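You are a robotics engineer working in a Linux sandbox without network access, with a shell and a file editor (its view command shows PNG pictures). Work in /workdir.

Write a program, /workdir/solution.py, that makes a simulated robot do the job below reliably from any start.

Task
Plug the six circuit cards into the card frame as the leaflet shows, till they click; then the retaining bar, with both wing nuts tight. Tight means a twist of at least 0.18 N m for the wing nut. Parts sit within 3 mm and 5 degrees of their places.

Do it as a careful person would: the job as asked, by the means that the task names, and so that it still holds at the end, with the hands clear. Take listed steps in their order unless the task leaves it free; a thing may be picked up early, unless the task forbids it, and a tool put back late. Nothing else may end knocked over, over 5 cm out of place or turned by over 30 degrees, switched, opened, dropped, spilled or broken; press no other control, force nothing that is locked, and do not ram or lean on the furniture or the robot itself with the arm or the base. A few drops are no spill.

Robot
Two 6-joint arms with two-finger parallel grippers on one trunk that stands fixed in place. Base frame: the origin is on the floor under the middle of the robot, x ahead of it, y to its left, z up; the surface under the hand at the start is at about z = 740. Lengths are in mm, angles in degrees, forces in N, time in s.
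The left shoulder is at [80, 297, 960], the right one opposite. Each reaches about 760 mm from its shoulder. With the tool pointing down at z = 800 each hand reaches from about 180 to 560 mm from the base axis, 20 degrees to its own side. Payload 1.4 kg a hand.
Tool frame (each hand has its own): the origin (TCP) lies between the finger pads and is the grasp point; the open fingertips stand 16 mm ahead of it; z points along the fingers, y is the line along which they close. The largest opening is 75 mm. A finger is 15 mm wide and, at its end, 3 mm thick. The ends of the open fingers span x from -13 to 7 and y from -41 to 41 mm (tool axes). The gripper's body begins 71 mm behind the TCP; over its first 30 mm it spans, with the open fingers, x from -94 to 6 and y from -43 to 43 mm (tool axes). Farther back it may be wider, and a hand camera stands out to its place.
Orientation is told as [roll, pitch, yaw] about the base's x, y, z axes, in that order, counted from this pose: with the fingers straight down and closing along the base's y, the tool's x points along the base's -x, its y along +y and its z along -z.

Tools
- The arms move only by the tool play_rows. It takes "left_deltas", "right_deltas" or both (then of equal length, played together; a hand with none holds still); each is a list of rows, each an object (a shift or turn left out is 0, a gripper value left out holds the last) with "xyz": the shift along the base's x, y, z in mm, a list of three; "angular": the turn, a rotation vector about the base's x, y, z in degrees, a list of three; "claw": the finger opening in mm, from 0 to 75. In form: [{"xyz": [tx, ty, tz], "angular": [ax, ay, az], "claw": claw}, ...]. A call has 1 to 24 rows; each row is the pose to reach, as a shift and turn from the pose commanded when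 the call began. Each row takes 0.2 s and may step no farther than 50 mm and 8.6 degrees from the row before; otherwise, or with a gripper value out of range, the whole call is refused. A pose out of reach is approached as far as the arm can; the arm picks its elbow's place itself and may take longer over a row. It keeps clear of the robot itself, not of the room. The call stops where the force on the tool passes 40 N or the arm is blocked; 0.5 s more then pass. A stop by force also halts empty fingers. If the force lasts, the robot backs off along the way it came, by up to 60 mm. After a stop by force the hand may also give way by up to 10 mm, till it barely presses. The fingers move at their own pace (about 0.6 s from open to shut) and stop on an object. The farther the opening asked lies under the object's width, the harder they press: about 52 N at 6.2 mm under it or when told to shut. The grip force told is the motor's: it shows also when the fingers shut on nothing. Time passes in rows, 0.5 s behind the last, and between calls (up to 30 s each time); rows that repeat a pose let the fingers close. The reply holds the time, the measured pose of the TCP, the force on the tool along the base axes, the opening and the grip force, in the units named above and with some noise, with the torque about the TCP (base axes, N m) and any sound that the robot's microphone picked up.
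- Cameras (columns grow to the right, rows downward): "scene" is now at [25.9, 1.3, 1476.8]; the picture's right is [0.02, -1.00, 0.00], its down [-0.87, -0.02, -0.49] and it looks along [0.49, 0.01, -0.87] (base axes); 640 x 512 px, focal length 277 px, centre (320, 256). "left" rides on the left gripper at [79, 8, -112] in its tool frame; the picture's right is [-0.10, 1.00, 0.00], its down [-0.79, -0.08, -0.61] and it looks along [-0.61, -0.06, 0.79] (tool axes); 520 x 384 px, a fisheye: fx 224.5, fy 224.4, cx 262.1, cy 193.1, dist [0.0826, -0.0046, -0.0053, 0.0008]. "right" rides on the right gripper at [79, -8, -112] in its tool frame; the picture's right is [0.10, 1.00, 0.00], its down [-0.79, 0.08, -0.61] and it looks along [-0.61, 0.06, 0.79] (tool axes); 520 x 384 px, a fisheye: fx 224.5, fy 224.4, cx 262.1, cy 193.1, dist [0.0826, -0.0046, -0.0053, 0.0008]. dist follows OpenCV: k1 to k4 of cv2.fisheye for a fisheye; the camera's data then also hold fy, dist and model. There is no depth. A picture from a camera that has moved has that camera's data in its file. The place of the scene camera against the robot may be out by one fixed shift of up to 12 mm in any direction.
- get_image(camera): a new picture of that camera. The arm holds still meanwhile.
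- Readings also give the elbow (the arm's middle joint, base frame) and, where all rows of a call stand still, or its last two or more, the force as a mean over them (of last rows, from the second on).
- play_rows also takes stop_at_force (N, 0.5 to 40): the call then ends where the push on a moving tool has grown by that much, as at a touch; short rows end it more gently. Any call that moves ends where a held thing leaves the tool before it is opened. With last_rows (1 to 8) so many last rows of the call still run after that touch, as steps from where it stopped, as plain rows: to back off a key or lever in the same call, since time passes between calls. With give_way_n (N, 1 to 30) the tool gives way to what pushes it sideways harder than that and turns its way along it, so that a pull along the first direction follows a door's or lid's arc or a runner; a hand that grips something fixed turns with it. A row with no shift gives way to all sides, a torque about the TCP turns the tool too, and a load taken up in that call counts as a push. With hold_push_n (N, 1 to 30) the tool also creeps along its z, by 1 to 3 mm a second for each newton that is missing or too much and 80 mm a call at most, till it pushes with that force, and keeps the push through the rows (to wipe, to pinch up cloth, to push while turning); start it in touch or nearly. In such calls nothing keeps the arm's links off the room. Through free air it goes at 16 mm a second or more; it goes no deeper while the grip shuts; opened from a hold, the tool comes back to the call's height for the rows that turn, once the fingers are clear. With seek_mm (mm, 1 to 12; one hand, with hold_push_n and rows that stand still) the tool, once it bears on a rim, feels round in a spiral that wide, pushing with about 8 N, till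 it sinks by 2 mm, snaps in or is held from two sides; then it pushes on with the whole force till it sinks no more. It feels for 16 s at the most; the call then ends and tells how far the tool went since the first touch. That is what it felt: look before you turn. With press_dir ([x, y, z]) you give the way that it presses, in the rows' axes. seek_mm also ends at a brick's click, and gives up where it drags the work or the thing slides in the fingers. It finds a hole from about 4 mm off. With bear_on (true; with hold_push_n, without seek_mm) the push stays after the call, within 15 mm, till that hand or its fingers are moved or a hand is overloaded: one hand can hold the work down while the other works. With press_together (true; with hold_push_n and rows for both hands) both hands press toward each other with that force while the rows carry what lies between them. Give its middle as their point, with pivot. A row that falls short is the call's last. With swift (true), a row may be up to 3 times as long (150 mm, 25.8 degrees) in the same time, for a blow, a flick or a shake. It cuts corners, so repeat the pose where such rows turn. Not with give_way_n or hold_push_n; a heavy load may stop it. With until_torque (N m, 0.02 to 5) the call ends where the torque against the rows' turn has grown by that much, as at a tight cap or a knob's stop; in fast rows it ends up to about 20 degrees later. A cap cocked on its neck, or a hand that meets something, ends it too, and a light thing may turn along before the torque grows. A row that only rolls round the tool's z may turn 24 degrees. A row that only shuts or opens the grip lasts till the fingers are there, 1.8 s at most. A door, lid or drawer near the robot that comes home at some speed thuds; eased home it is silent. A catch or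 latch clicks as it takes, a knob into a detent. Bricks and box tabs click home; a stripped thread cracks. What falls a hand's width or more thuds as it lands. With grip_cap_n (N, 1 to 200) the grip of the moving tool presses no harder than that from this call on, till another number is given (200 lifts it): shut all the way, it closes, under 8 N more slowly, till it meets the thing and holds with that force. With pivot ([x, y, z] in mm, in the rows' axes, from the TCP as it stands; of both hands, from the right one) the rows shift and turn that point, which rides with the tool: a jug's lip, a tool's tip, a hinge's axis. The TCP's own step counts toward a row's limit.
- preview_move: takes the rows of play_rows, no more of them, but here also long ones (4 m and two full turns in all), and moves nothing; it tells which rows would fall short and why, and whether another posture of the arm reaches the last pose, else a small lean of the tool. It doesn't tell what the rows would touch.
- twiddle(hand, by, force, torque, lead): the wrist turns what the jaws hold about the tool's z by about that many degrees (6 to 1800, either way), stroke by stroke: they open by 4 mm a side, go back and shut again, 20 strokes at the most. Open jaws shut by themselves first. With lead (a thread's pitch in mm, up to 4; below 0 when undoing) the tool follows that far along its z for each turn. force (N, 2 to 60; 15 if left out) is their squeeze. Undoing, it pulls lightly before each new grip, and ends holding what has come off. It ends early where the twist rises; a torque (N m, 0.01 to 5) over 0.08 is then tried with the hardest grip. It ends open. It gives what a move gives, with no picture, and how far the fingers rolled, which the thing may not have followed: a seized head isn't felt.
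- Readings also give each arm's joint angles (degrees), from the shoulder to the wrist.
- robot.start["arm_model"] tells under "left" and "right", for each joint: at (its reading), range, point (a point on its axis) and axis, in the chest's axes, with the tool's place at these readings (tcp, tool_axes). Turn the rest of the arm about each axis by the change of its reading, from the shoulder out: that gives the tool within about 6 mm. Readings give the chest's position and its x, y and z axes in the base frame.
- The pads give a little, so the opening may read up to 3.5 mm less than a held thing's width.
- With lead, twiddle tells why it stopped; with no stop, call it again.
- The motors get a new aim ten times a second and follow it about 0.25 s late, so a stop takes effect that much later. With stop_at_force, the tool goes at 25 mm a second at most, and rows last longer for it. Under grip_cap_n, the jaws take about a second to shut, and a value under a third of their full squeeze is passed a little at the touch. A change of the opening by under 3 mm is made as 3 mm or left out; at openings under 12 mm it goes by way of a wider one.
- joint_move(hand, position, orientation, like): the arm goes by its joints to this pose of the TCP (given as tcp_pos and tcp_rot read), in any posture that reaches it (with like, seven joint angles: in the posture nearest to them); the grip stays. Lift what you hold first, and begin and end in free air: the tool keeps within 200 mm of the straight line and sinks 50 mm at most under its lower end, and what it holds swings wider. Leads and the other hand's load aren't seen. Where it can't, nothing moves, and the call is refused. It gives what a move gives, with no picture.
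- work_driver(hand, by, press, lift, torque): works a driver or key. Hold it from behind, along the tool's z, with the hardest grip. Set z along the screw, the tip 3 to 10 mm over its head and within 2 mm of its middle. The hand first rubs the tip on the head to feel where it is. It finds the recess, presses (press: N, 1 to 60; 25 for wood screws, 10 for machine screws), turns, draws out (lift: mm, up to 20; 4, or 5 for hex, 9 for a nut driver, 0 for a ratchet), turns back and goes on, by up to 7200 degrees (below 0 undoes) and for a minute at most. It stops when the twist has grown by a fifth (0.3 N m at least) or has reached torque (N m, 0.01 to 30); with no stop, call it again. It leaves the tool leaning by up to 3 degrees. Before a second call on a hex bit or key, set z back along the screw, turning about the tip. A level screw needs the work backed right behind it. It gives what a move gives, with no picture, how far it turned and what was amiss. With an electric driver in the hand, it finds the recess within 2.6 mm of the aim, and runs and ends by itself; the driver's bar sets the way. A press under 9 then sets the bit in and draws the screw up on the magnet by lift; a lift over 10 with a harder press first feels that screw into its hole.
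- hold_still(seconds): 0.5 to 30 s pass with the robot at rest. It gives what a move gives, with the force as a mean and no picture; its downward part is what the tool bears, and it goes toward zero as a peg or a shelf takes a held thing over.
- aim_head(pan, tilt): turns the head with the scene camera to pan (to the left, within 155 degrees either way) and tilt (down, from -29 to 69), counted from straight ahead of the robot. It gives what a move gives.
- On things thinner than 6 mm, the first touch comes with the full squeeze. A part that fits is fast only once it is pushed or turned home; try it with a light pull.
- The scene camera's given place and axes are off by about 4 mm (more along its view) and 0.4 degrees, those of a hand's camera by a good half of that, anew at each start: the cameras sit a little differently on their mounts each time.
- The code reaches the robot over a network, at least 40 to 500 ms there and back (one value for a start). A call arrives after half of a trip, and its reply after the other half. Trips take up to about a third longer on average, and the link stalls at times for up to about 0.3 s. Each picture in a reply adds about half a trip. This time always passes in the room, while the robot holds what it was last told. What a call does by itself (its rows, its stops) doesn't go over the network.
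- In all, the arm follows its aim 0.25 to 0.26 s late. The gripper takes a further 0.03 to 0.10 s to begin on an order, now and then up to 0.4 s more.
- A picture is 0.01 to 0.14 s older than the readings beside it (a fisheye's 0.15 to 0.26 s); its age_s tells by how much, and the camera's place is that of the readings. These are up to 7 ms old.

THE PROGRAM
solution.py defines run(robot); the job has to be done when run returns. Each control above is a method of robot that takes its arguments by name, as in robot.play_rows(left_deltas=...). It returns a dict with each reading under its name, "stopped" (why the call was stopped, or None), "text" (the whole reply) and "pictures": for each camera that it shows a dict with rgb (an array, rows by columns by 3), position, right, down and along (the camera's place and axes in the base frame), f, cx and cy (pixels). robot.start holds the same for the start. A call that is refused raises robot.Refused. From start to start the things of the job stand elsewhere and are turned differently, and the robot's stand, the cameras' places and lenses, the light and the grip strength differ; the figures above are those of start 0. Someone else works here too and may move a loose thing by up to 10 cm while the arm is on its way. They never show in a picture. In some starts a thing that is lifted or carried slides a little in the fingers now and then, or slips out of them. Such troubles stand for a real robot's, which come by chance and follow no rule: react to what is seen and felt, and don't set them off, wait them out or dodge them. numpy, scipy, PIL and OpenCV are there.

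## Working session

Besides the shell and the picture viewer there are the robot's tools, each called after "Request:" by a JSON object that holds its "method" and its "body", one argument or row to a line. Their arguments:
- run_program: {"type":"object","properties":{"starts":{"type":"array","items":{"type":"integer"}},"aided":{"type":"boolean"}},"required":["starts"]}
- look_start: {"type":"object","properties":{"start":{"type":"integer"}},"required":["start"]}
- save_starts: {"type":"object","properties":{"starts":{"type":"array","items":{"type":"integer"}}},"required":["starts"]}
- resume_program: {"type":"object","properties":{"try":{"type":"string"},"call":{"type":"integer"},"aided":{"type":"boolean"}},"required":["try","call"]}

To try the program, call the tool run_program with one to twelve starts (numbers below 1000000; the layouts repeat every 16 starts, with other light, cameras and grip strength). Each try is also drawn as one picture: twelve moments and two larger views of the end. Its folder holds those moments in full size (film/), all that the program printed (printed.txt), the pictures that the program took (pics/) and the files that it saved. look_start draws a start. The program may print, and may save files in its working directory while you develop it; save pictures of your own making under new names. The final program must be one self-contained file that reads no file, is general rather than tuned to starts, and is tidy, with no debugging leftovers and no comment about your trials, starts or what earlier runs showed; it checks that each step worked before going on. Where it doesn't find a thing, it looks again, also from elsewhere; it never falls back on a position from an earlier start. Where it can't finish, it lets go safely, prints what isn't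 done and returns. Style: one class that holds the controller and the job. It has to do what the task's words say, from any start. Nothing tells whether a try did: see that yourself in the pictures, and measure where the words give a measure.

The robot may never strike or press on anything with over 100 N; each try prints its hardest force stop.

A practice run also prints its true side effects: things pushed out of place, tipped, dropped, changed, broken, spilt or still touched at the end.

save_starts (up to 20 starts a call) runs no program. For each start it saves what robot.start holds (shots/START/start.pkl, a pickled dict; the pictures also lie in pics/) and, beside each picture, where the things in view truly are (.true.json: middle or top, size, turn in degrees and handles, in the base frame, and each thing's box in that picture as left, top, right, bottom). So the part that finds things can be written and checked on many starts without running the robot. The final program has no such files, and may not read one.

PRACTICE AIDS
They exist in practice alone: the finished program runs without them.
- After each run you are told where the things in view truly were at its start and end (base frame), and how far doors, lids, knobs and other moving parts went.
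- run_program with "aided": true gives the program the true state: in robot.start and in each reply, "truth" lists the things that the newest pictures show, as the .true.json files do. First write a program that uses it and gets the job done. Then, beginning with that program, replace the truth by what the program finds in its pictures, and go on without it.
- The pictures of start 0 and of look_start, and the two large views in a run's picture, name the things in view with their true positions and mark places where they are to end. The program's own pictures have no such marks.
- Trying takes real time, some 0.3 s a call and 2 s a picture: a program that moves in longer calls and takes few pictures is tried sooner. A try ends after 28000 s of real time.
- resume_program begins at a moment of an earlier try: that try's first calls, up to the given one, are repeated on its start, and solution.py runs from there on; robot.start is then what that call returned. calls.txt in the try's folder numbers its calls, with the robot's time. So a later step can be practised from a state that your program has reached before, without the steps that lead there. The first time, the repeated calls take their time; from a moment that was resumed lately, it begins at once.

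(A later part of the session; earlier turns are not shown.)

```bash
cd /workdir; cat src/70_cards.py; cat src/80_job.py
```

```text
    # -------------------------------------------------------------- the cards

    def slot(self, colour, height=CARD_HOME):
        return self.where('frame') @ pose((SLOTS[LEAFLET.index(colour)], 0, height))

    def card_move(self, colour):
        """The best hand and grip for a card, and the holder where it must be gripped anew, if any."""
        ways = list(product(SIDE, (0, 180), range(-10, 46, 5)))
        grips = [pinch(CARD_HANDLE, yaw, lean, 5.5) for _, yaw, lean in ways]
        blocks, board = self.obstacles(but=[colour]), self.where('card board')

        def costs(where, rise):
            return np.array([awkwardness(hand, where @ grip, rise, CARD_OPENING, blocks) + abs(lean) / 20
                             + (hand == 'right') + self.whim() for (hand, _, lean), grip in zip(ways, grips)])

        take = costs(self.where(colour), 30)
        put = costs(self.slot(colour), 62) + [2 * (room_left(hand, self.slot(colour, 125) @ grip) < 2)
                                              for (hand, _, _), grip in zip(ways, grips)]
        options, detour = [(take + put, None)], max(9 - 3 * self.setbacks, 3)
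        for holder in self.free_holders(but=colour):
            there = costs(board @ holder, 34)
            options.append((take + there + (there + put).min() + detour, holder))
        totals, holder = min(options, key=lambda option: option[0].min())
        self.trace('grip', colour, totals.min(), ways[totals.argmin()], None if holder is None else (holder[:2, 3], yaw_of(holder)))
        if totals.min() > IMPOSSIBLE:
            raise RuntimeError(f'the {colour} card is out of reach')
        return ways[totals.argmin()][0], grips[totals.argmin()], holder

    def shelve(self, colour, holder):
        """Stand the held card in a holder of the card board."""
        hand, tab = self.parts[colour].on, [(0, -32, 0), (0, 16, 0)]

        def place(height):
            return raised(self.where('card board') @ holder, height)

        self.steer(colour, lambda: place(19), tab, (1.0, 1.5), 9, 'card board')
        if self.feel_in(colour, place(6.5), tab):
            self.lower(colour, place(-2))
            self.unsettle('card board', 2, 0.5)
            self.track(self.look(hand), colour, sure=False)
            self.trace('shelved', step_of(inv(place(0)) @ self.where(colour)))
            if (np.abs(carry(inv(place(CARD_TAB)) @ self.where(colour), (0, 0, CARD_TAB))) < (3, 5, 4)).all():
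                self.parts[colour] = card_part(colour, hand, self.parts[colour].pose)
                return self.let_go(colour, 'card board', place(0) @ CARD_SLOUCH)
        self.glide(hand, raised(self.tool(hand), 25))
        raise RuntimeError(f'the {colour} card does not go into a holder')

    def raise_card(self, colour):
        """Stand a fallen card in a holder, or first lay it where that can be done."""
        blocks, board, holders = self.obstacles(but=[colour]), self.where('card board'), self.free_holders()

        def into_holder(hand, grip):
            costs = [awkwardness(hand, board @ holder @ inv(squared(inv(grip), 1)), 34, CARD_OPENING, blocks)
                     + self.whim() for holder in holders]
            if min(costs) < IMPOSSIBLE:
                return min(costs), holders[np.argmin(costs)]

        def fits(where):
            return any(into_holder(hand, grip) for hand in SIDE
                       for _, grip in self.end_grips(hand, colour, where, (-35, 40)))

        move = self.best_move(colour, into_holder,
                              lambda hand, grip: self.set_down_plan(colour, hand, grip, 90, fits))
        if move is None:
            raise RuntimeError(f'the {colour} card lies out of reach')
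        self.trace('RAISE', move.hand, move.to_goal, move.cost, move.target[:3, 3], tilt_of(move.target), tilt_of(move.grip @ pose(rotation=DOWN)), purchase(inv(move.grip), self.parts[colour].ends))
        if not move.to_goal:
            return self.lay_aside(colour, move, 45)
        if self.parts[colour].on not in SIDE:
            self.take(move.hand, colour, move.grip, 45)
        self.shelve(colour, move.target)
        self.sort_cards()

    def plug_card(self, colour):
        """Take a card to its slot, or to a holder on the way; says whether it is home."""
        card = self.parts[colour]
        if card.loose:
            self.raise_card(colour)
            return False
        if card.on not in SIDE:
            hand, grip, card.stopover = self.card_move(colour)
            self.take(hand, colour, grip, 30)
        if card.stopover is not None:
            self.shelve(colour, card.stopover)
            return False
        hand, corners = card.on, [(0, -38, CARD_TAB), (0, 38, CARD_TAB)]
        self.steer(colour, lambda: self.slot(colour, GUIDE_TOP - 3), corners, (1.3, 3), 10)
        self.lower(colour, self.slot(colour, GUIDE_TOP - 13))
        if (any(self.lower(colour, self.slot(colour, GUIDE_TOP - 23), 2, push) < 6 for push in ((0, 4), (4, 9)))
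                and self.lower(colour, self.slot(colour), 3, (4, 7)) < 16):
            for start, force in ((7, 20), (0, 27)):
                pushed = self.press(hand, (0, 0, -force), (0, 0, -start), 6)
                self.trace('pushed', pushed.clicked, self.reply.get(hand + '_contact_force'))
                self.press(hand, (0, 0, 0), (0, 0, 0 if pushed.stopped else -force))
                self.track(self.look(hand), colour)
                proud = (carry(self.where(colour), CARD_HANDLE) - carry(self.slot(colour), CARD_HANDLE))[2]
                self.trace('end', step_of(inv(self.slot(colour)) @ self.where(colour)))
                if proud < (3.0 if pushed.clicked else 0.8):
                    self.let_go(colour, 'frame', self.slot(colour))
                    return True
                if proud > 12:
                    break
        self.glide(hand, raised(self.tool(hand), TABLE + GUIDE_TOP + 12 - self.where(colour)[2, 3]), 3)
        raise RuntimeError(f'the {colour} card does not go home')


    # -------------------------------------------------------------- the job

    def in_hand(self, name):
        return name in self.parts and self.parts[name].on in SIDE

    def forget(self, name):
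        """Give up the belief where a part is; what still hangs in the fingers is set down."""
        if name not in self.parts:
            return
        part = self.parts[name]
        if self.in_hand(name) and self.arms[part.on].opening > 2.5:
            part.widths = (2.5, 75)
            self.set_down(name, part.origin.support, part.origin.pose, part.origin.grip)
        place = self.where(name)[:3, 3]
        board = self.nearest_board(place)
        self.last_seen[name] = board, carry(inv(self.where(board)), place)
        del self.parts[name]
        if part.on in SIDE:
            self.grip(part.on, part.opening)
            self.glide(part.on, raised(self.tool(part.on), 25))

    def find(self, name):
        """Search for a part, first where it was last seen."""
        def near():
            board, place = self.last_seen[name]
            return carry(self.where(board), place)

        if name in NUTS:
            return self.find_nut(name, near() if name in self.last_seen else None)
        self.inspect(nearest_hand(near()), self.last_seen[name][0], height=950)
        self.find_fallen(name, near())

    def put_back(self, name):
        """Return a held part to where it was taken from."""
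        if self.in_hand(name):
            part = self.parts[name]
            self.trace('PUT BACK')
            if name in LEAFLET and not part.loose:
                self.shelve(name, flat(*part.origin.pose[:2, 3], BOARD_TOP, yaw_of(part.origin.pose)))
                self.sort_cards()
            else:
                self.set_down(name, part.origin.support, part.origin.pose, part.origin.grip)

    def start_over(self, name):
        """Put a held part back; one that lies about has to be made out anew."""
        part = self.parts.get(name)
        if part and part.loose and part.on in LANDMARKS[1:]:
            return self.forget(name)
        self.put_back(name)

    def abandon(self, name):
        """Free the hand of a part: put it back, or else lower it onto what lies below."""
        with suppress(RuntimeError, LookupError):
            self.put_back(name)
        if self.in_hand(name):
            hand = self.parts[name].on
            points, blocks, tool = self.outline(hand), self.obstacles(), self.tool(hand)
            while clearance(hand, points, tool, blocks) > 1:
                tool = raised(tool, -2)
            with suppress(RuntimeError, LookupError):
                self.glide(hand, tool)
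            self.let_go(name, self.nearest_board(tool[:3, 3]))
            self.forget(name)

    def persist(self, step, name):
        """Repeat a step, finding its part again or taking it anew as needed; says whether it was done."""
        self.setbacks, self.losses, remedy = 0, 0, None
        for _ in range(14):
            try:
                if remedy:
                    remedy(name)
                remedy = None
                if name not in self.parts:
                    self.find(name)
                if step(name):
                    return True
            except LookupError as trouble:
                print(f'Looking again: {trouble}.')
                self.trace('LOST', repr(trouble))
                self.losses, remedy = self.losses + 1, self.forget
            except RuntimeError as trouble:
                print(f'Setback: {trouble}.')
                self.trace('SETBACK', repr(trouble))
                self.setbacks += 1
                if remedy != self.forget:
                    remedy = None if self.setbacks % 2 else self.start_over
            if self.setbacks > 4 or self.losses > 6:
                break
        self.abandon(name)
        return False

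    def prepare(self):
        self.survey()
        self.inspect('right', 'frame')
        self.face_frame()
        self.bring_studs_in_reach()
        self.sort_cards()

    def assemble(self):
        """The cards, the bar, the nuts; a part that fails gets a second turn after the others of its kind."""
        for step, names in ((self.plug_card, LEAFLET), (self.lay_bar, ('bar',)), (self.fasten, NUTS)):
            for name in names * 2:
                if name in self.to_do: self.save('before ' + name)  # DEV
                if name in self.to_do and self.persist(step, name):
                    self.to_do.remove(name)
            if any(name in self.to_do for name in names):
                return

    def work(self):
        """Do the whole job, or as much of it as can be done, and end with empty hands out of the way."""
        try:
            self.prepare()
            self.assemble()
        except Exception as trouble:
            print(f'Stopping: {trouble}.')
            import traceback; self.trace(traceback.format_exc())  # DEV
        for name in self.to_do:
            with suppress(RuntimeError, LookupError):
                self.abandon(name)
        with suppress(RuntimeError, LookupError):
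            self.park()
        missing = ', '.join(f'{name} card' if name in LEAFLET else name for name in self.to_do)
        print(f'Not in place: {missing}.' if missing else 'All cards, the bar and both nuts are in place.')
```

```bash
cd /workdir; cat src/60_survey.py src/50_core.py src/55_move.py
```

```text
    # -------------------------------------------------------------- finding things

    def overview(self, names=LANDMARKS):
        """Find large things with the head camera, the arms being out of its way."""
        sides = {'frame': 0, 'card board': 230, 'clamp board': -250}
        scores = dict.fromkeys(names, 0.0)
        for pan, tilt in ((0, 60), (20, 55), (-20, 55), (0, 69)):
            self.call('aim_head', pan=pan, tilt=tilt)
            view = view_of(self.call('get_image', camera='scene')['pictures']['scene'])
            for name in [name for name in names if scores[name] < 0.42]:
                model = self.model(name)
                height = 30 if name == 'frame' else BOARD_TOP
                rough = match(view, view.pose, model, flat(430, sides[name], TABLE), height,
                              190, 230, range(0, 360, 12), 5)[0][1]
                score, where = max((match(view, view.pose, model, rough @ flat(0, 0, 0, flip), height,
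                                          190, 25, range(-9, 10, 3), 3.5)[0] for flip in (0, 180)),
                                   key=lambda result: result[0])
                self.trace('overview', name, score, where[:2, 3], yaw_of(where))
                if score > scores[name]:
                    self.relocate(name, where)
                    scores[name] = score
            if min(scores.values()) > 0.42:
                return
        if min(scores.values()) < 0.25:
            raise RuntimeError(f'the {min(scores, key=scores.get)} is not to be seen')

    def in_sight(self, hand, tool, spot):
        """Whether the robot's own trunk leaves a spot free to the camera of a hand at this pose."""
        return distance(np.linspace((tool @ self.mount(hand))[:3, 3], spot, 20)[:-1], pose(), self.walls) > 0

    def vantage(self, hand, spot, yaw, height, least_lean=0):
        """A reachable pose at about this height from which the camera has a spot in view."""
        points, blocks = self.outline(hand), self.obstacles()
        heading = rot_z(yaw)[:, 0]
        inward = -rot_z(bearing_of(hand, spot))[:, 0]
        for back, ahead, lean in sorted(product(range(0, 300, 20), range(0, 130, 20), range(least_lean, 31, 10)),
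                                        key=lambda choice: np.dot(choice, (1, 1.1, 3))):
            place = np.array([spot[0] + ahead, spot[1], height]) + back * inward + (30 - 2.0 * lean) * heading
            view = aim(place, yaw, lean)
            if (room_left(hand, view) > 6 and clearance(hand, points, view, blocks) > 18
                    and self.in_sight(hand, view, spot)):
                return view
        return None

    def survey(self):
        """Find the frame and the boards, then look closely with the hands."""
        for hand, arm in self.arms.items():
            self.follow(hand, np.linspace(arm_joints(hand, arm.goal), arm_joints(hand, parking(hand)), 14)[1:])
        self.overview()
        boards = np.array([self.where(name)[:3, 3] for name in LANDMARKS[1:]])
        self.front, self.back, self.side = boards[:, 0].min() - 200, boards[:, 0].mean() + 235, boards[1, 1] - 200
        self.walls = [block(pose(), (self.back, 1200), (-900, 900), (0, TABLE + 270)),
                      block(pose(), (0, 900), (-1000, self.side), (0, TABLE + 110)),
                      block(pose(), (-150, 70), (-110, 110), (0, 1500)),
                      block(pose(), (-150, 155), (-425, 425), (0, 855))]
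        self.walls += [block(pose(), (-10, 110), (245 * s, 355 * s), (0, 1000)) for s in (-1, 1)]

    def inspect(self, hand, name, turn=0.0, height=930.0, spot=(0, 0, 0), lean=0):
        """Look at a large thing from above; if it isn't there, find it again."""
        for other_side in (0, 0, 30, -30, 60):
            place = carry(self.where(name), spot)
            yaw = bearing_of(hand, place) + turn + other_side
            lookout = self.vantage(hand, place, yaw, height, lean)
            if lookout is None:
                continue
            self.travel(hand, lookout)
            view = self.look(hand)
            if name in view.sighted or self.regain(view, name):
                return view
            self.park()
            self.overview([name])
        raise RuntimeError(f'the {name} cannot be made out')

    def regain(self, view, name):
        """Search a picture widely for a large thing that has been moved."""
        model = self.model(name)
        seen = self.scan(view, name, model, 125, range(-42, 43, 6))
        found = fit_edges([(view.beyond, np.eye(4))], model, seen, [10] * 3 + [4] * 3, (12, 6, 3))
        self.trace('regain', name, found)
        if found.quality < 0.6 or found.count < 200:
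            return False
        self.relocate(name, self.camera(view) @ found.pose)
        return self.sight(view, name)

    def face_frame(self):
        """Tell the frame's ends apart: the sockets' dark slits run out toward the red panel."""
        lead = 0.0
        for turn in (0, 50, -50):
            view = self.inspect('left', 'frame', turn)
            model, seen = self.model('frame'), inv(self.camera(view)) @ self.where('frame')
            for x in SLOTS:
                front, rear = (colours_at(view.beyond, model, seen, [(x, s * y, SOCKET_TOP) for y in range(20, 33)])
                               for s in (-1, 1))
                if min(len(front), len(rear)) > 4:
                    lead += np.log((rear[:, 1].mean() + 5) / (front[:, 1].mean() + 5))
            self.trace('facing', lead)
            if abs(lead) > 1.2:
                break
        if lead < 0:
            self.state[STATE['frame'][2]] += 180
            self.unsettle('frame', 1, 0.2)

    def standing_cards(self):
        """For each card that stands in a holder, its place on the card board."""
        return {name: part.pose[:2, 3] for name, part in self.riders('card board').items() if not part.loose}

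    def free_holders(self, but=None):
        """The poses in which a card can be stood in an empty holder."""
        taken = [place for name, place in self.standing_cards().items() if name != but]
        return [flat(*place, BOARD_TOP, yaw) for place, yaw in product(HOLDERS, (0, 180))
                if all(norm(other - place) > 30 for other in taken)]

    def sort_cards(self):
        """Tell which card stands in which holder, and which way it faces."""
        colours, places = zip(*self.standing_cards().items())
        shades, faces = [[] for _ in places], [{-1: [], 1: []} for _ in places]
        model = model_of(self.bodies['card board'] + [
            solid for place in places for solid in placed(card_solids('unknown'), flat(*place, BOARD_TOP))])
        for side in (1, -1):
            board = self.where('card board')
            turn = wrap(yaw_of(board) + 90 * (1 + side) - bearing_of('left', board[:3, 3]))
            view = self.inspect('left', 'card board', np.clip(turn, -80, 80), 925, (20 * side, -30, 0), 20)
            seen = inv(self.camera(view)) @ self.where('card board')
            wood = np.median(colours_at(view.beyond, model, seen, list(product(
                range(-70, 71, 10), (-140, -35, -25, 90, 130), [BOARD_TOP]))), 0)
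            view.beyond.image = view.image * (COLOURS['wood'][:3] / wood).astype(np.float32)
            for k, (x, y) in enumerate(places):
                shades[k] += list(colours_at(view.beyond, model, seen, list(product(
                    [x + 6 * side], y + np.arange(-20, 21, 2), [BOARD_TOP + 72]))))
                faces[k][side] += list(colours_at(view.beyond, model, seen, list(product(
                    [x + 3 * side], y + np.arange(-30, 31, 1.5), BOARD_TOP + np.arange(30, 46, 1.5)))))
        looks = opponent(np.array([np.median(shade or [COLOURS['unknown'][:3]], 0) for shade in shades]))
        known = opponent(np.array([COLOURS[colour][:3] for colour in colours]) * SHADE)
        costs = norm((known[:, None] - looks) * (0.7, 1, 1), axis=2)
        for colour, k in zip(colours, linear_sum_assignment(costs)[1]):
            ahead, behind = (studded(faces[k][side]) for side in (1, -1))
            self.trace('card', colour, k, costs[:, k], ahead, behind, len(faces[k][1]), len(faces[k][-1]), len(shades[k]))
            self.parts[colour] = card_part(colour, 'card board', flat(
                *places[k], BOARD_TOP, 0 if ahead > behind else 180) @ CARD_SLOUCH)
class CardFrameJob:
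    """The controller of both arms, what it knows of the bench, and the job itself."""

    def __init__(self, robot):
        self.robot = robot
        self.random = np.random.default_rng(0)
        self.state, self.doubt = np.zeros(57), np.eye(57) * 1e4
        self.arms = {hand: Bag(lead=np.zeros(6), trim=np.zeros(6), adrift=False) for hand in SIDE}
        self.note(robot.start)
        spread = np.r_[[1.5] * 6, 0.4 * JOINT_SAG + 0.01, JOINT_PLAY, [0.4] * 3, [0.25] * 3]
        for hand, arm in self.arms.items():
            self.state[STATE[hand][6:12]] = JOINT_SAG
            self.doubt[STATE[hand], STATE[hand]] = spread ** 2
            arm.command, arm.looked_at = arm.read, arm.joints
            arm.mount = self.camera_mount(hand, view_of(robot.start['pictures'][hand]))
            arm.goal = self.tool(hand)
        self.bodies = {'frame': frame_solids(), 'card board': card_board_solids(),
                       'clamp board': clamp_board_solids()}
        self.parts = {colour: card_part('unknown', 'card board', flat(*holder, BOARD_TOP))
                      for colour, holder in zip(LEAFLET, HOLDERS)}
        self.parts['bar'] = bar_part('clamp board', flat(-35, 0, 22, 90))
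        self.to_do, self.last_seen = [*LEAFLET, 'bar', *NUTS], {}
        self.walls, self.front, self.back, self.side = [], None, None, None
        self.busy, self.setbacks, self.losses = None, 0, 0
        self.limit = 3600  # DEV

    # -------------------------------------------------------------- readings

    def call(self, name, **arguments):
        try:
            reply = getattr(self.robot, name)(**arguments)
        except self.robot.Refused as refusal:
            raise RuntimeError(f'{name} is refused: {refusal}') from refusal
        self.note(reply)
        return reply

    def note(self, reply):
        for hand, arm in self.arms.items():
            if hand + '_tcp_pos' in reply:
                turn = Rotation.from_euler('xyz', reply[hand + '_tcp_rot'], degrees=True)
                arm.read = pose(reply[hand + '_tcp_pos'], turn.as_matrix() @ DOWN)
                arm.joints = arm_joints(hand, arm.read)
                arm.opening, arm.torque = reply[hand + '_gripper_width'], reply[hand + '_torque']

    def camera_mount(self, hand, view):
        """Where a hand's camera truly sits, told by the fingers in its picture."""
        arm = self.arms[hand]
        backdrop = blind(box((-400, 300), (-400, 400), (150, 151), 'mat'))
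        fingers = model_of([backdrop] + finger_solids(hand, arm.opening), 1.5)
        view.free[245:] = 0
        given = inv(arm.read) @ view.pose
        found = fit_edges([(view, inv(given))], fingers, np.eye(4), [2.3] * 3 + [0.25] * 3)
        return inv(found.pose) @ given

    def play_kept(self, hand, joints):
        """How much of the play seen at the last look still holds at these joint angles."""
        return np.exp(-((joints - self.arms[hand].looked_at) / 12) ** 2)

    def bias(self, hand, joints):
        """True joint angles less those that the motors read."""
        offset, sag, play, _ = self.state[STATE[hand]].reshape(4, 6)
        return (offset + sag * weight_torques(hand, joints) + play * self.play_kept(hand, joints)
                - JOINT_BACKLASH * self.arms[hand].lead)

    def tool(self, hand):
        """The best guess at where the tool truly is."""
        joints = self.arms[hand].joints
        return arm_pose(hand, joints + self.bias(hand, joints))

    def room(self, hand, tool):
        """The room left at a pose as the motors will read it, which is what the robot goes by."""
        joints = arm_joints(hand, tool)
        return room_left(hand, arm_pose(hand, joints - self.bias(hand, joints)))

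    def mount(self, hand):
        return nudge(self.state[STATE[hand][18:]]) @ self.arms[hand].mount

    def where(self, name):
        """The pose of a hand, a large thing or a part, in the base frame."""
        if name in SIDE:
            return self.tool(name)
        if name in LANDMARKS:
            x, y, yaw = self.state[STATE[name]]
            return flat(x, y, TABLE, yaw)
        if name == 'table':
            return pose((0, 0, TABLE))
        return self.where(self.parts[name].on) @ self.parts[name].pose

    def attach(self, name, support, where=None):
        """From now on the part rides with `support`."""
        where = self.where(name) if where is None else where
        self.parts[name].on, self.parts[name].pose = support, inv(self.where(support)) @ where

    def riders(self, support):
        return {name: part for name, part in self.parts.items() if part.on == support}

    def load_of(self, support, but=None):
        """The solids of the parts that ride with `support`, in its frame."""
        return [solid for name, part in self.riders(support).items() if name != but
                for solid in placed(part.solids, part.pose)]

    # -------------------------------------------------------------- seeing

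    def unsettle(self, name, mm, degrees):
        """Allow that a large thing has moved by about this much."""
        self.doubt[STATE[name], STATE[name]] += np.square([mm, mm, degrees])

    def relocate(self, name, where):
        index = STATE[name]
        self.state[index] = *where[:2, 3], yaw_of(where)
        self.doubt[index, :] = self.doubt[:, index] = 0
        self.unsettle(name, 8, 3)

    def model(self, name):
        """A large thing with what it bears; shiny loose parts serve as occluders only."""
        solids = list(self.bodies[name])
        for part in self.riders(name).values():
            solids += [s if part.plain else blind(s) for s in placed(part.solids, part.pose)]
        return model_of(solids)

    def look(self, hand):
        """Take a picture with a hand's camera and learn from the large things in it."""
        arm = self.arms[hand]
        view = view_of(self.call('get_image', camera=hand)['pictures'][hand])
        view.hand, view.sighted = hand, set()
        self.screen(view)

        play, kept = STATE[hand][12:18], self.play_kept(hand, arm.joints)
        self.state[play] *= kept
        self.doubt[play, :] *= kept[:, None]
        self.doubt[:, play] *= kept
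        self.doubt[play, play] += JOINT_PLAY ** 2 * (1.5 - kept ** 2)
        arm.looked_at = arm.joints
        for name in sorted(LANDMARKS, key=lambda n: norm(self.where(n)[:2, 3] - arm.read[:2, 3])):
            self.unsettle(name, 0.2, 0.05)
            self.sight(view, name)
        return view

    def screen(self, view):
        """Mask the gripper's body; `view.beyond` also masks the fingers and what they hold."""
        hand = view.hand
        opening, seen = self.arms[hand].opening, inv(self.mount(hand))
        hide(view, gripper_body(opening), seen)
        view.beyond = Bag(**{**vars(view), 'free': view.free.copy()})
        hide(view.beyond, finger_solids(hand, opening), seen, 2)
        hide(view.beyond, self.load_of(hand), seen, 4)

    def camera(self, view):
        return self.tool(view.hand) @ self.mount(view.hand)

    def expected(self, view, name):
        """How a large thing should appear, and how that changes with the filter's state."""
        hand, joints = view.hand, self.arms[view.hand].joints
        where, tool = self.where(name), self.tool(hand)

        def into_thing(origin, axes):
            to_thing = where[:3, :3].T
            lever = np.radians(np.cross(axes.T, where[:3, 3] - origin)).T
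            return np.block([[to_thing @ axes, to_thing @ lever], [np.zeros((3, 3)), to_thing @ axes]])

        by_joint = -into_thing(tool[:3, 3], np.eye(3)) @ arm_jacobian(hand, joints)
        jacobian = np.zeros((6, len(self.state)))
        jacobian[:, STATE[hand]] = np.hstack([by_joint, by_joint * weight_torques(hand, joints),
                                              by_joint, -into_thing(tool[:3, 3], tool[:3, :3])])
        jacobian[:, STATE[name]] = into_thing(where[:3, 3], np.eye(3))[:, [0, 1, 5]]
        return inv(self.camera(view)) @ where, jacobian

    def sight(self, view, name):
        """Fit a large thing near where it is expected and correct the filter by it."""
        seen, jacobian = self.expected(view, name)
        if norm(seen[:3, 3]) > 520:
            return False
        model = self.model(name)
        spread = jacobian @ self.doubt @ jacobian.T
        loose = 4 * spread + np.diag([1.0] * 3 + [0.1] * 3)
        if np.trace(spread[:3, :3]) > 40:
            seen_at = self.scan(view, name, model, 30, (-4, -2, 0, 2, 4))
            found = fit_edges([(view.beyond, np.eye(4))], model, seen_at, loose, prior=seen)
        else:
            found = fit_edges([(view.beyond, np.eye(4))], model, seen, loose, (8, 4, 3))
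        miss = step_of(inv(seen) @ found.pose)
        noise = 5 * found.spread + np.diag([0.01] * 3 + [0.001] * 3)
        surprise = miss @ np.linalg.solve(spread + noise, miss)
        self.trace('sight', name, found, miss, surprise)
        if found.count < 120 or found.quality < (0.47 if surprise < 10 else 0.55):
            return False
        if surprise > 40:
            self.unsettle(name, 4, 1.5)
            spread = jacobian @ self.doubt @ jacobian.T
            if miss @ np.linalg.solve(spread + noise, miss) > 90:
                return False
        gain = self.doubt @ jacobian.T @ np.linalg.inv(spread + noise)
        self.state += gain @ miss
        self.doubt -= gain @ jacobian @ self.doubt
        self.doubt = (self.doubt + self.doubt.T) / 2
        view.sighted.add(name)
        return True

    def scan(self, view, name, model, reach, turns):
        """The best match for a large thing within `reach` of its place, in the camera's frame."""
        camera = self.camera(view)
        best = match(view.beyond, camera, model, self.where(name), 25, 160, reach, turns, 3.0)[0]
        return inv(camera) @ best[1]

    def whim(self):
        """A random extra cost after mishaps, so that another way gets its turn."""
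        return self.random.uniform(0, 1.5 * self.setbacks + 0.5 * self.losses)

    def trace(self, *things):
        pass

    def refit(self, view, name, spread, spans=(8, 4, 3), nudges=()):
        """Fit a part in a picture, from its believed pose and from nudged ones.

        The pose found is in the frame of what bears the part.
        """
        part, where = self.parts[name], self.where(name)
        around = placed(finger_solids(view.hand, self.arms[view.hand].opening + 1),
                        inv(where) @ self.tool(view.hand))
        for other in (*LANDMARKS, view.hand):
            if norm(self.where(other)[:2, 3] - where[:2, 3]) < 260:
                around += placed(self.bodies.get(other, []) + self.load_of(other, but=name),
                                 inv(where) @ self.where(other))
        around = [blind(solid) for solid in around]
        views = [(view, inv(self.camera(view)) @ self.where(part.on))]
        found = max((fit_edges(views, model_of(part.solids + placed(around, inv(step)), part.spacing, shy=4),
                               part.pose @ step, spread, spans, part.pose)
                     for step in (np.eye(4), *nudges)), key=lambda fit: fit.quality)
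        self.trace('refit', name, found, step_of(inv(part.pose) @ found.pose))
        return found

    # -------------------------------------------------------------- moving

    def play(self, hand, aims, **options):
        """Send joint aims as rows; returns the last reply."""
        arm = self.arms[hand]
        poses = [arm.command]
        for joints in aims:
            start, goal = poses[-1], arm_pose(hand, np.clip(joints, JOINT_LOW - 1, JOINT_HIGH + 1))
            count = int(max(np.divide(gap(start, goal), (48, 8.2)))) + 1
            poses += [between(start, goal, (k + 1) / count) for k in range(count)]
        heard = ''
        for first in range(1, len(poses), 24):
            batch, origin = poses[first:first + 24], arm.command
            rows = [{'xyz': (p[:3, 3] - origin[:3, 3]).tolist(),
                     'angular': vec_of(p[:3, :3] @ origin[:3, :3].T).tolist()} for p in batch]
            reply = self.call('play_rows', **{hand + '_deltas': rows}, **options)
            heard += reply['text']
            arm.command = batch[-1]
            if reply['stopped'] or 'short by' in reply['text']:
                self.trace('cut')
                self.halted(hand)
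                break
        for name, part in self.riders(hand).items():
            if arm.opening < part.widths[0] - 0.5:
                raise LookupError(f'the {name} has slipped')
        return Bag(stopped=reply['stopped'], clicked='snap' in heard or 'click' in heard)

    def halted(self, hand):
        arm = self.arms[hand]
        arm.command, arm.goal, arm.adrift = arm.read, self.tool(hand), True

    def follow(self, hand, path, forces=None, **options):
        """Take the tool through true joint angles, leading each joint by its friction."""
        arm = self.arms[hand]
        if arm.adrift:
            self.anchor(hand)
        last, aims = arm_joints(hand, arm.goal), []
        for k, joints in enumerate(path):
            arm.lead = np.clip(arm.lead + (joints - last) / 0.25, -1, 1)
            arm.target = joints - self.bias(hand, joints - self.state[STATE[hand][:6]])
            extra = 0 if forces is None else yielding(hand, joints, forces[k])
            aims.append(arm.target + JOINT_FRICTION * arm.lead - JOINT_DROOP + arm.trim + extra)
            last = joints
        arm.goal = arm_pose(hand, last)
        return self.play(hand, aims + aims[-1:], **options)

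    def glide(self, hand, goal, step=6.0, **options):
        return self.follow(hand, straight(hand, self.arms[hand].goal, goal, step), **options)

    def press(self, hand, force, start=(0, 0, 0), rows=4):
        """Stay in place and let the push go from `start` to `force`."""
        joints = arm_joints(hand, self.arms[hand].goal)
        return self.follow(hand, [joints] * rows, np.linspace(start, force, rows + 1)[1:])

    def retrim(self, hand):
        """After a move through free air: allow next time for what the joints fell short."""
        arm = self.arms[hand]
        if not arm.adrift:
            arm.trim = np.clip(arm.trim + 0.35 * (arm.target - arm.joints), -3, 3)

    def grip(self, hand, opening, squeeze=200):
        if self.call('play_rows', **{hand + '_deltas': [{'claw': float(opening)}]}, grip_cap_n=squeeze)['stopped']:
            self.halted(hand)
        return self.arms[hand].opening

    def obstacles(self, but=()):
        frame = self.where('frame')
        blocks = [block(pose(), (-500, 1500), (-1500, 1500), (0, TABLE)),
                  block(frame, (-128, 128), (-62, 61), (0, 31)),
                  block(frame, (-95, 95), (-34, 34), (0, SOCKET_TOP))] + self.walls
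        blocks += [block(frame, (-95, 95), (34 * s, 43 * s), (0, GUIDE_TOP)) for s in (-1, 1)]
        for x in STUDS:
            blocks += [block(frame, (x - 6, x + 6), (-6, 6), (0, POST_TOP)),
                       block(frame, (x - 3, x + 3), (-3, 3), (0, STUD_TOP))]
        for name in LANDMARKS[1:]:
            blocks += blocks_of(self.bodies[name], self.where(name))
        for name, part in self.parts.items():
            if part.on not in SIDE and name not in but:
                blocks += blocks_of(part.solids, self.where(name))
        return blocks

    def outline(self, hand):
        """Points on the gripper and on what it holds."""
        load = self.load_of(hand)
        points = gripper_skin(hand, self.arms[hand].opening)
        return np.vstack([points, skin(load, 6)]) if load else points

    def route(self, hand, start, goal):
        """Joint angles from one pose to another that keep as clear of everything as may be."""
        points, blocks = self.outline(hand), self.obstacles()
        ends = [(end, clearance(hand, points, end, blocks) - 1) for end in (start, goal)]

        def stopover(end, rise, drift):
            for share in np.linspace(1, 0, 11):
                trial = shifted(end, (*drift, share * rise))
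                if room_left(hand, trial) > 2:
                    return arm_joints(hand, trial)
            return arm_joints(hand, end)

        def rate(stops, enough):
            path, worst = [], 0.0
            for joints, far in zip(stops, stops[1:]):
                while norm(far - joints) > 1e-6 and worst > enough:
                    here = arm_pose(hand, joints)
                    room = clearance(hand, points, here, blocks)
                    wanted = min([22] + [free + 0.3 * gap(here, end)[0] for end, free in ends])
                    worst = min(worst, room - wanted)
                    speed = gap(here, arm_pose(hand, joints + 0.01 * unit(far - joints)))
                    step = np.clip(0.8 * room, 7, 36)
                    stride = 0.01 / max(np.divide(speed, (step, min(0.4 * step, 7.5))))
                    joints = joints + min(stride, 9, norm(far - joints)) * unit(far - joints)
                    path.append(joints)
            return worst, path

        first, last = arm_joints(hand, start), arm_joints(hand, goal)
        best = rate([first, last], -np.inf)
        for attempt in range(150):
            if best[0] > -0.5 - attempt / 12:
                break
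            drifts = self.random.normal(0, np.clip(attempt - 3, 0, 40), (2, 2))
            rises = [30 * (attempt + 1)] * 2 if attempt < 4 else self.random.uniform(15, 170, 2)
            stops = [stopover(*choice) for choice in zip((start, goal), rises, drifts)]
            if attempt > 4 and attempt % 2:
                stops.insert(1, np.mean(stops, 0) - (0, *self.random.uniform(0, 25, 2), 0, 0, 0))
            best = max(best, rate([first, *stops, last], best[0]), key=lambda way: way[0])
        self.trace('route', best[0], attempt, len(best[1]))
        if best[0] < -17:
            raise RuntimeError(f'the {hand} arm finds no clear way')
        return best[1]

    def travel(self, hand, goal):
        """Go round all obstacles to a pose in free air."""
        arm = self.arms[hand]
        if max(room_left(hand, goal), self.room(hand, goal)) < -1:
            raise RuntimeError('a place that the job needs is out of reach')
        if self.busy != hand:
            self.park()
        self.busy = hand
        for _ in range(3):
            arm.goal = self.tool(hand)
            path = [arm_joints(hand, arm.goal)] + self.route(hand, arm.goal, goal)
            ease = [path[-1] + share * (path[max(len(path) - 2, 0)] - path[-1]) for share in (0.4, 0.1, 0)]
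            self.follow(hand, path[1:-1] + ease)
            if not arm.adrift:
                return self.retrim(hand)
        raise RuntimeError(f'the {hand} arm is held up on its way')

    def anchor(self, hand):
        """After a stop the robot's aim is unknown: give it a known one."""
        arm = self.arms[hand]
        here = raised(arm.read, 3)
        angles = Rotation.from_matrix(here[:3, :3] @ DOWN).as_euler('xyz', degrees=True)
        with suppress(RuntimeError):
            self.call('joint_move', hand=hand, position=here[:3, 3].tolist(),
                      orientation=angles.tolist(), like=np.insert(arm.joints, 2, 0).tolist())
            arm.command = here
        arm.adrift, arm.trim = False, np.zeros(6)

    def park(self):
        if self.busy:
            self.travel(self.busy, parking(self.busy))
        self.busy = None

    def home_in(self, hand, wanted, look, work, within, height=12.0, tries=3):
        """Repeat one and the same approach till the camera shows the tool where it is wanted.

        `work` holds the points (tool frame) that matter, `within` the level and the upright
        miss that they may have. Returns whether they got there.
        """
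        def there():
            miss = carry(self.tool(hand), work) - carry(wanted(), work)
            self.trace('miss', miss, self.arms[hand].target - self.arms[hand].joints)
            return norm(miss[:, :2], axis=1).max() < within[0] and np.abs(miss[:, 2]).max() < within[1]

        offset = inv(wanted()) @ run_in(hand, wanted(), np.mean(work, 0), height + 6)
        for _, repeat in product(range(tries), range(4)):
            goal = wanted()
            above = raised(goal, 0.6 * height)
            self.follow(hand, straight(hand, self.arms[hand].goal, goal @ offset, 14)
                        + straight(hand, goal @ offset, above, 6)[:-1] + straight(hand, above, goal, 3))
            if self.arms[hand].adrift or gap(self.tool(hand), goal)[0] > 11:
                self.glide(hand, raised(self.tool(hand), 25))
                raise RuntimeError(f'something is in the way of the {hand} hand')
            self.retrim(hand)
            if repeat == 3 or there():
                look()
                if there():
                    return True
        return False
```

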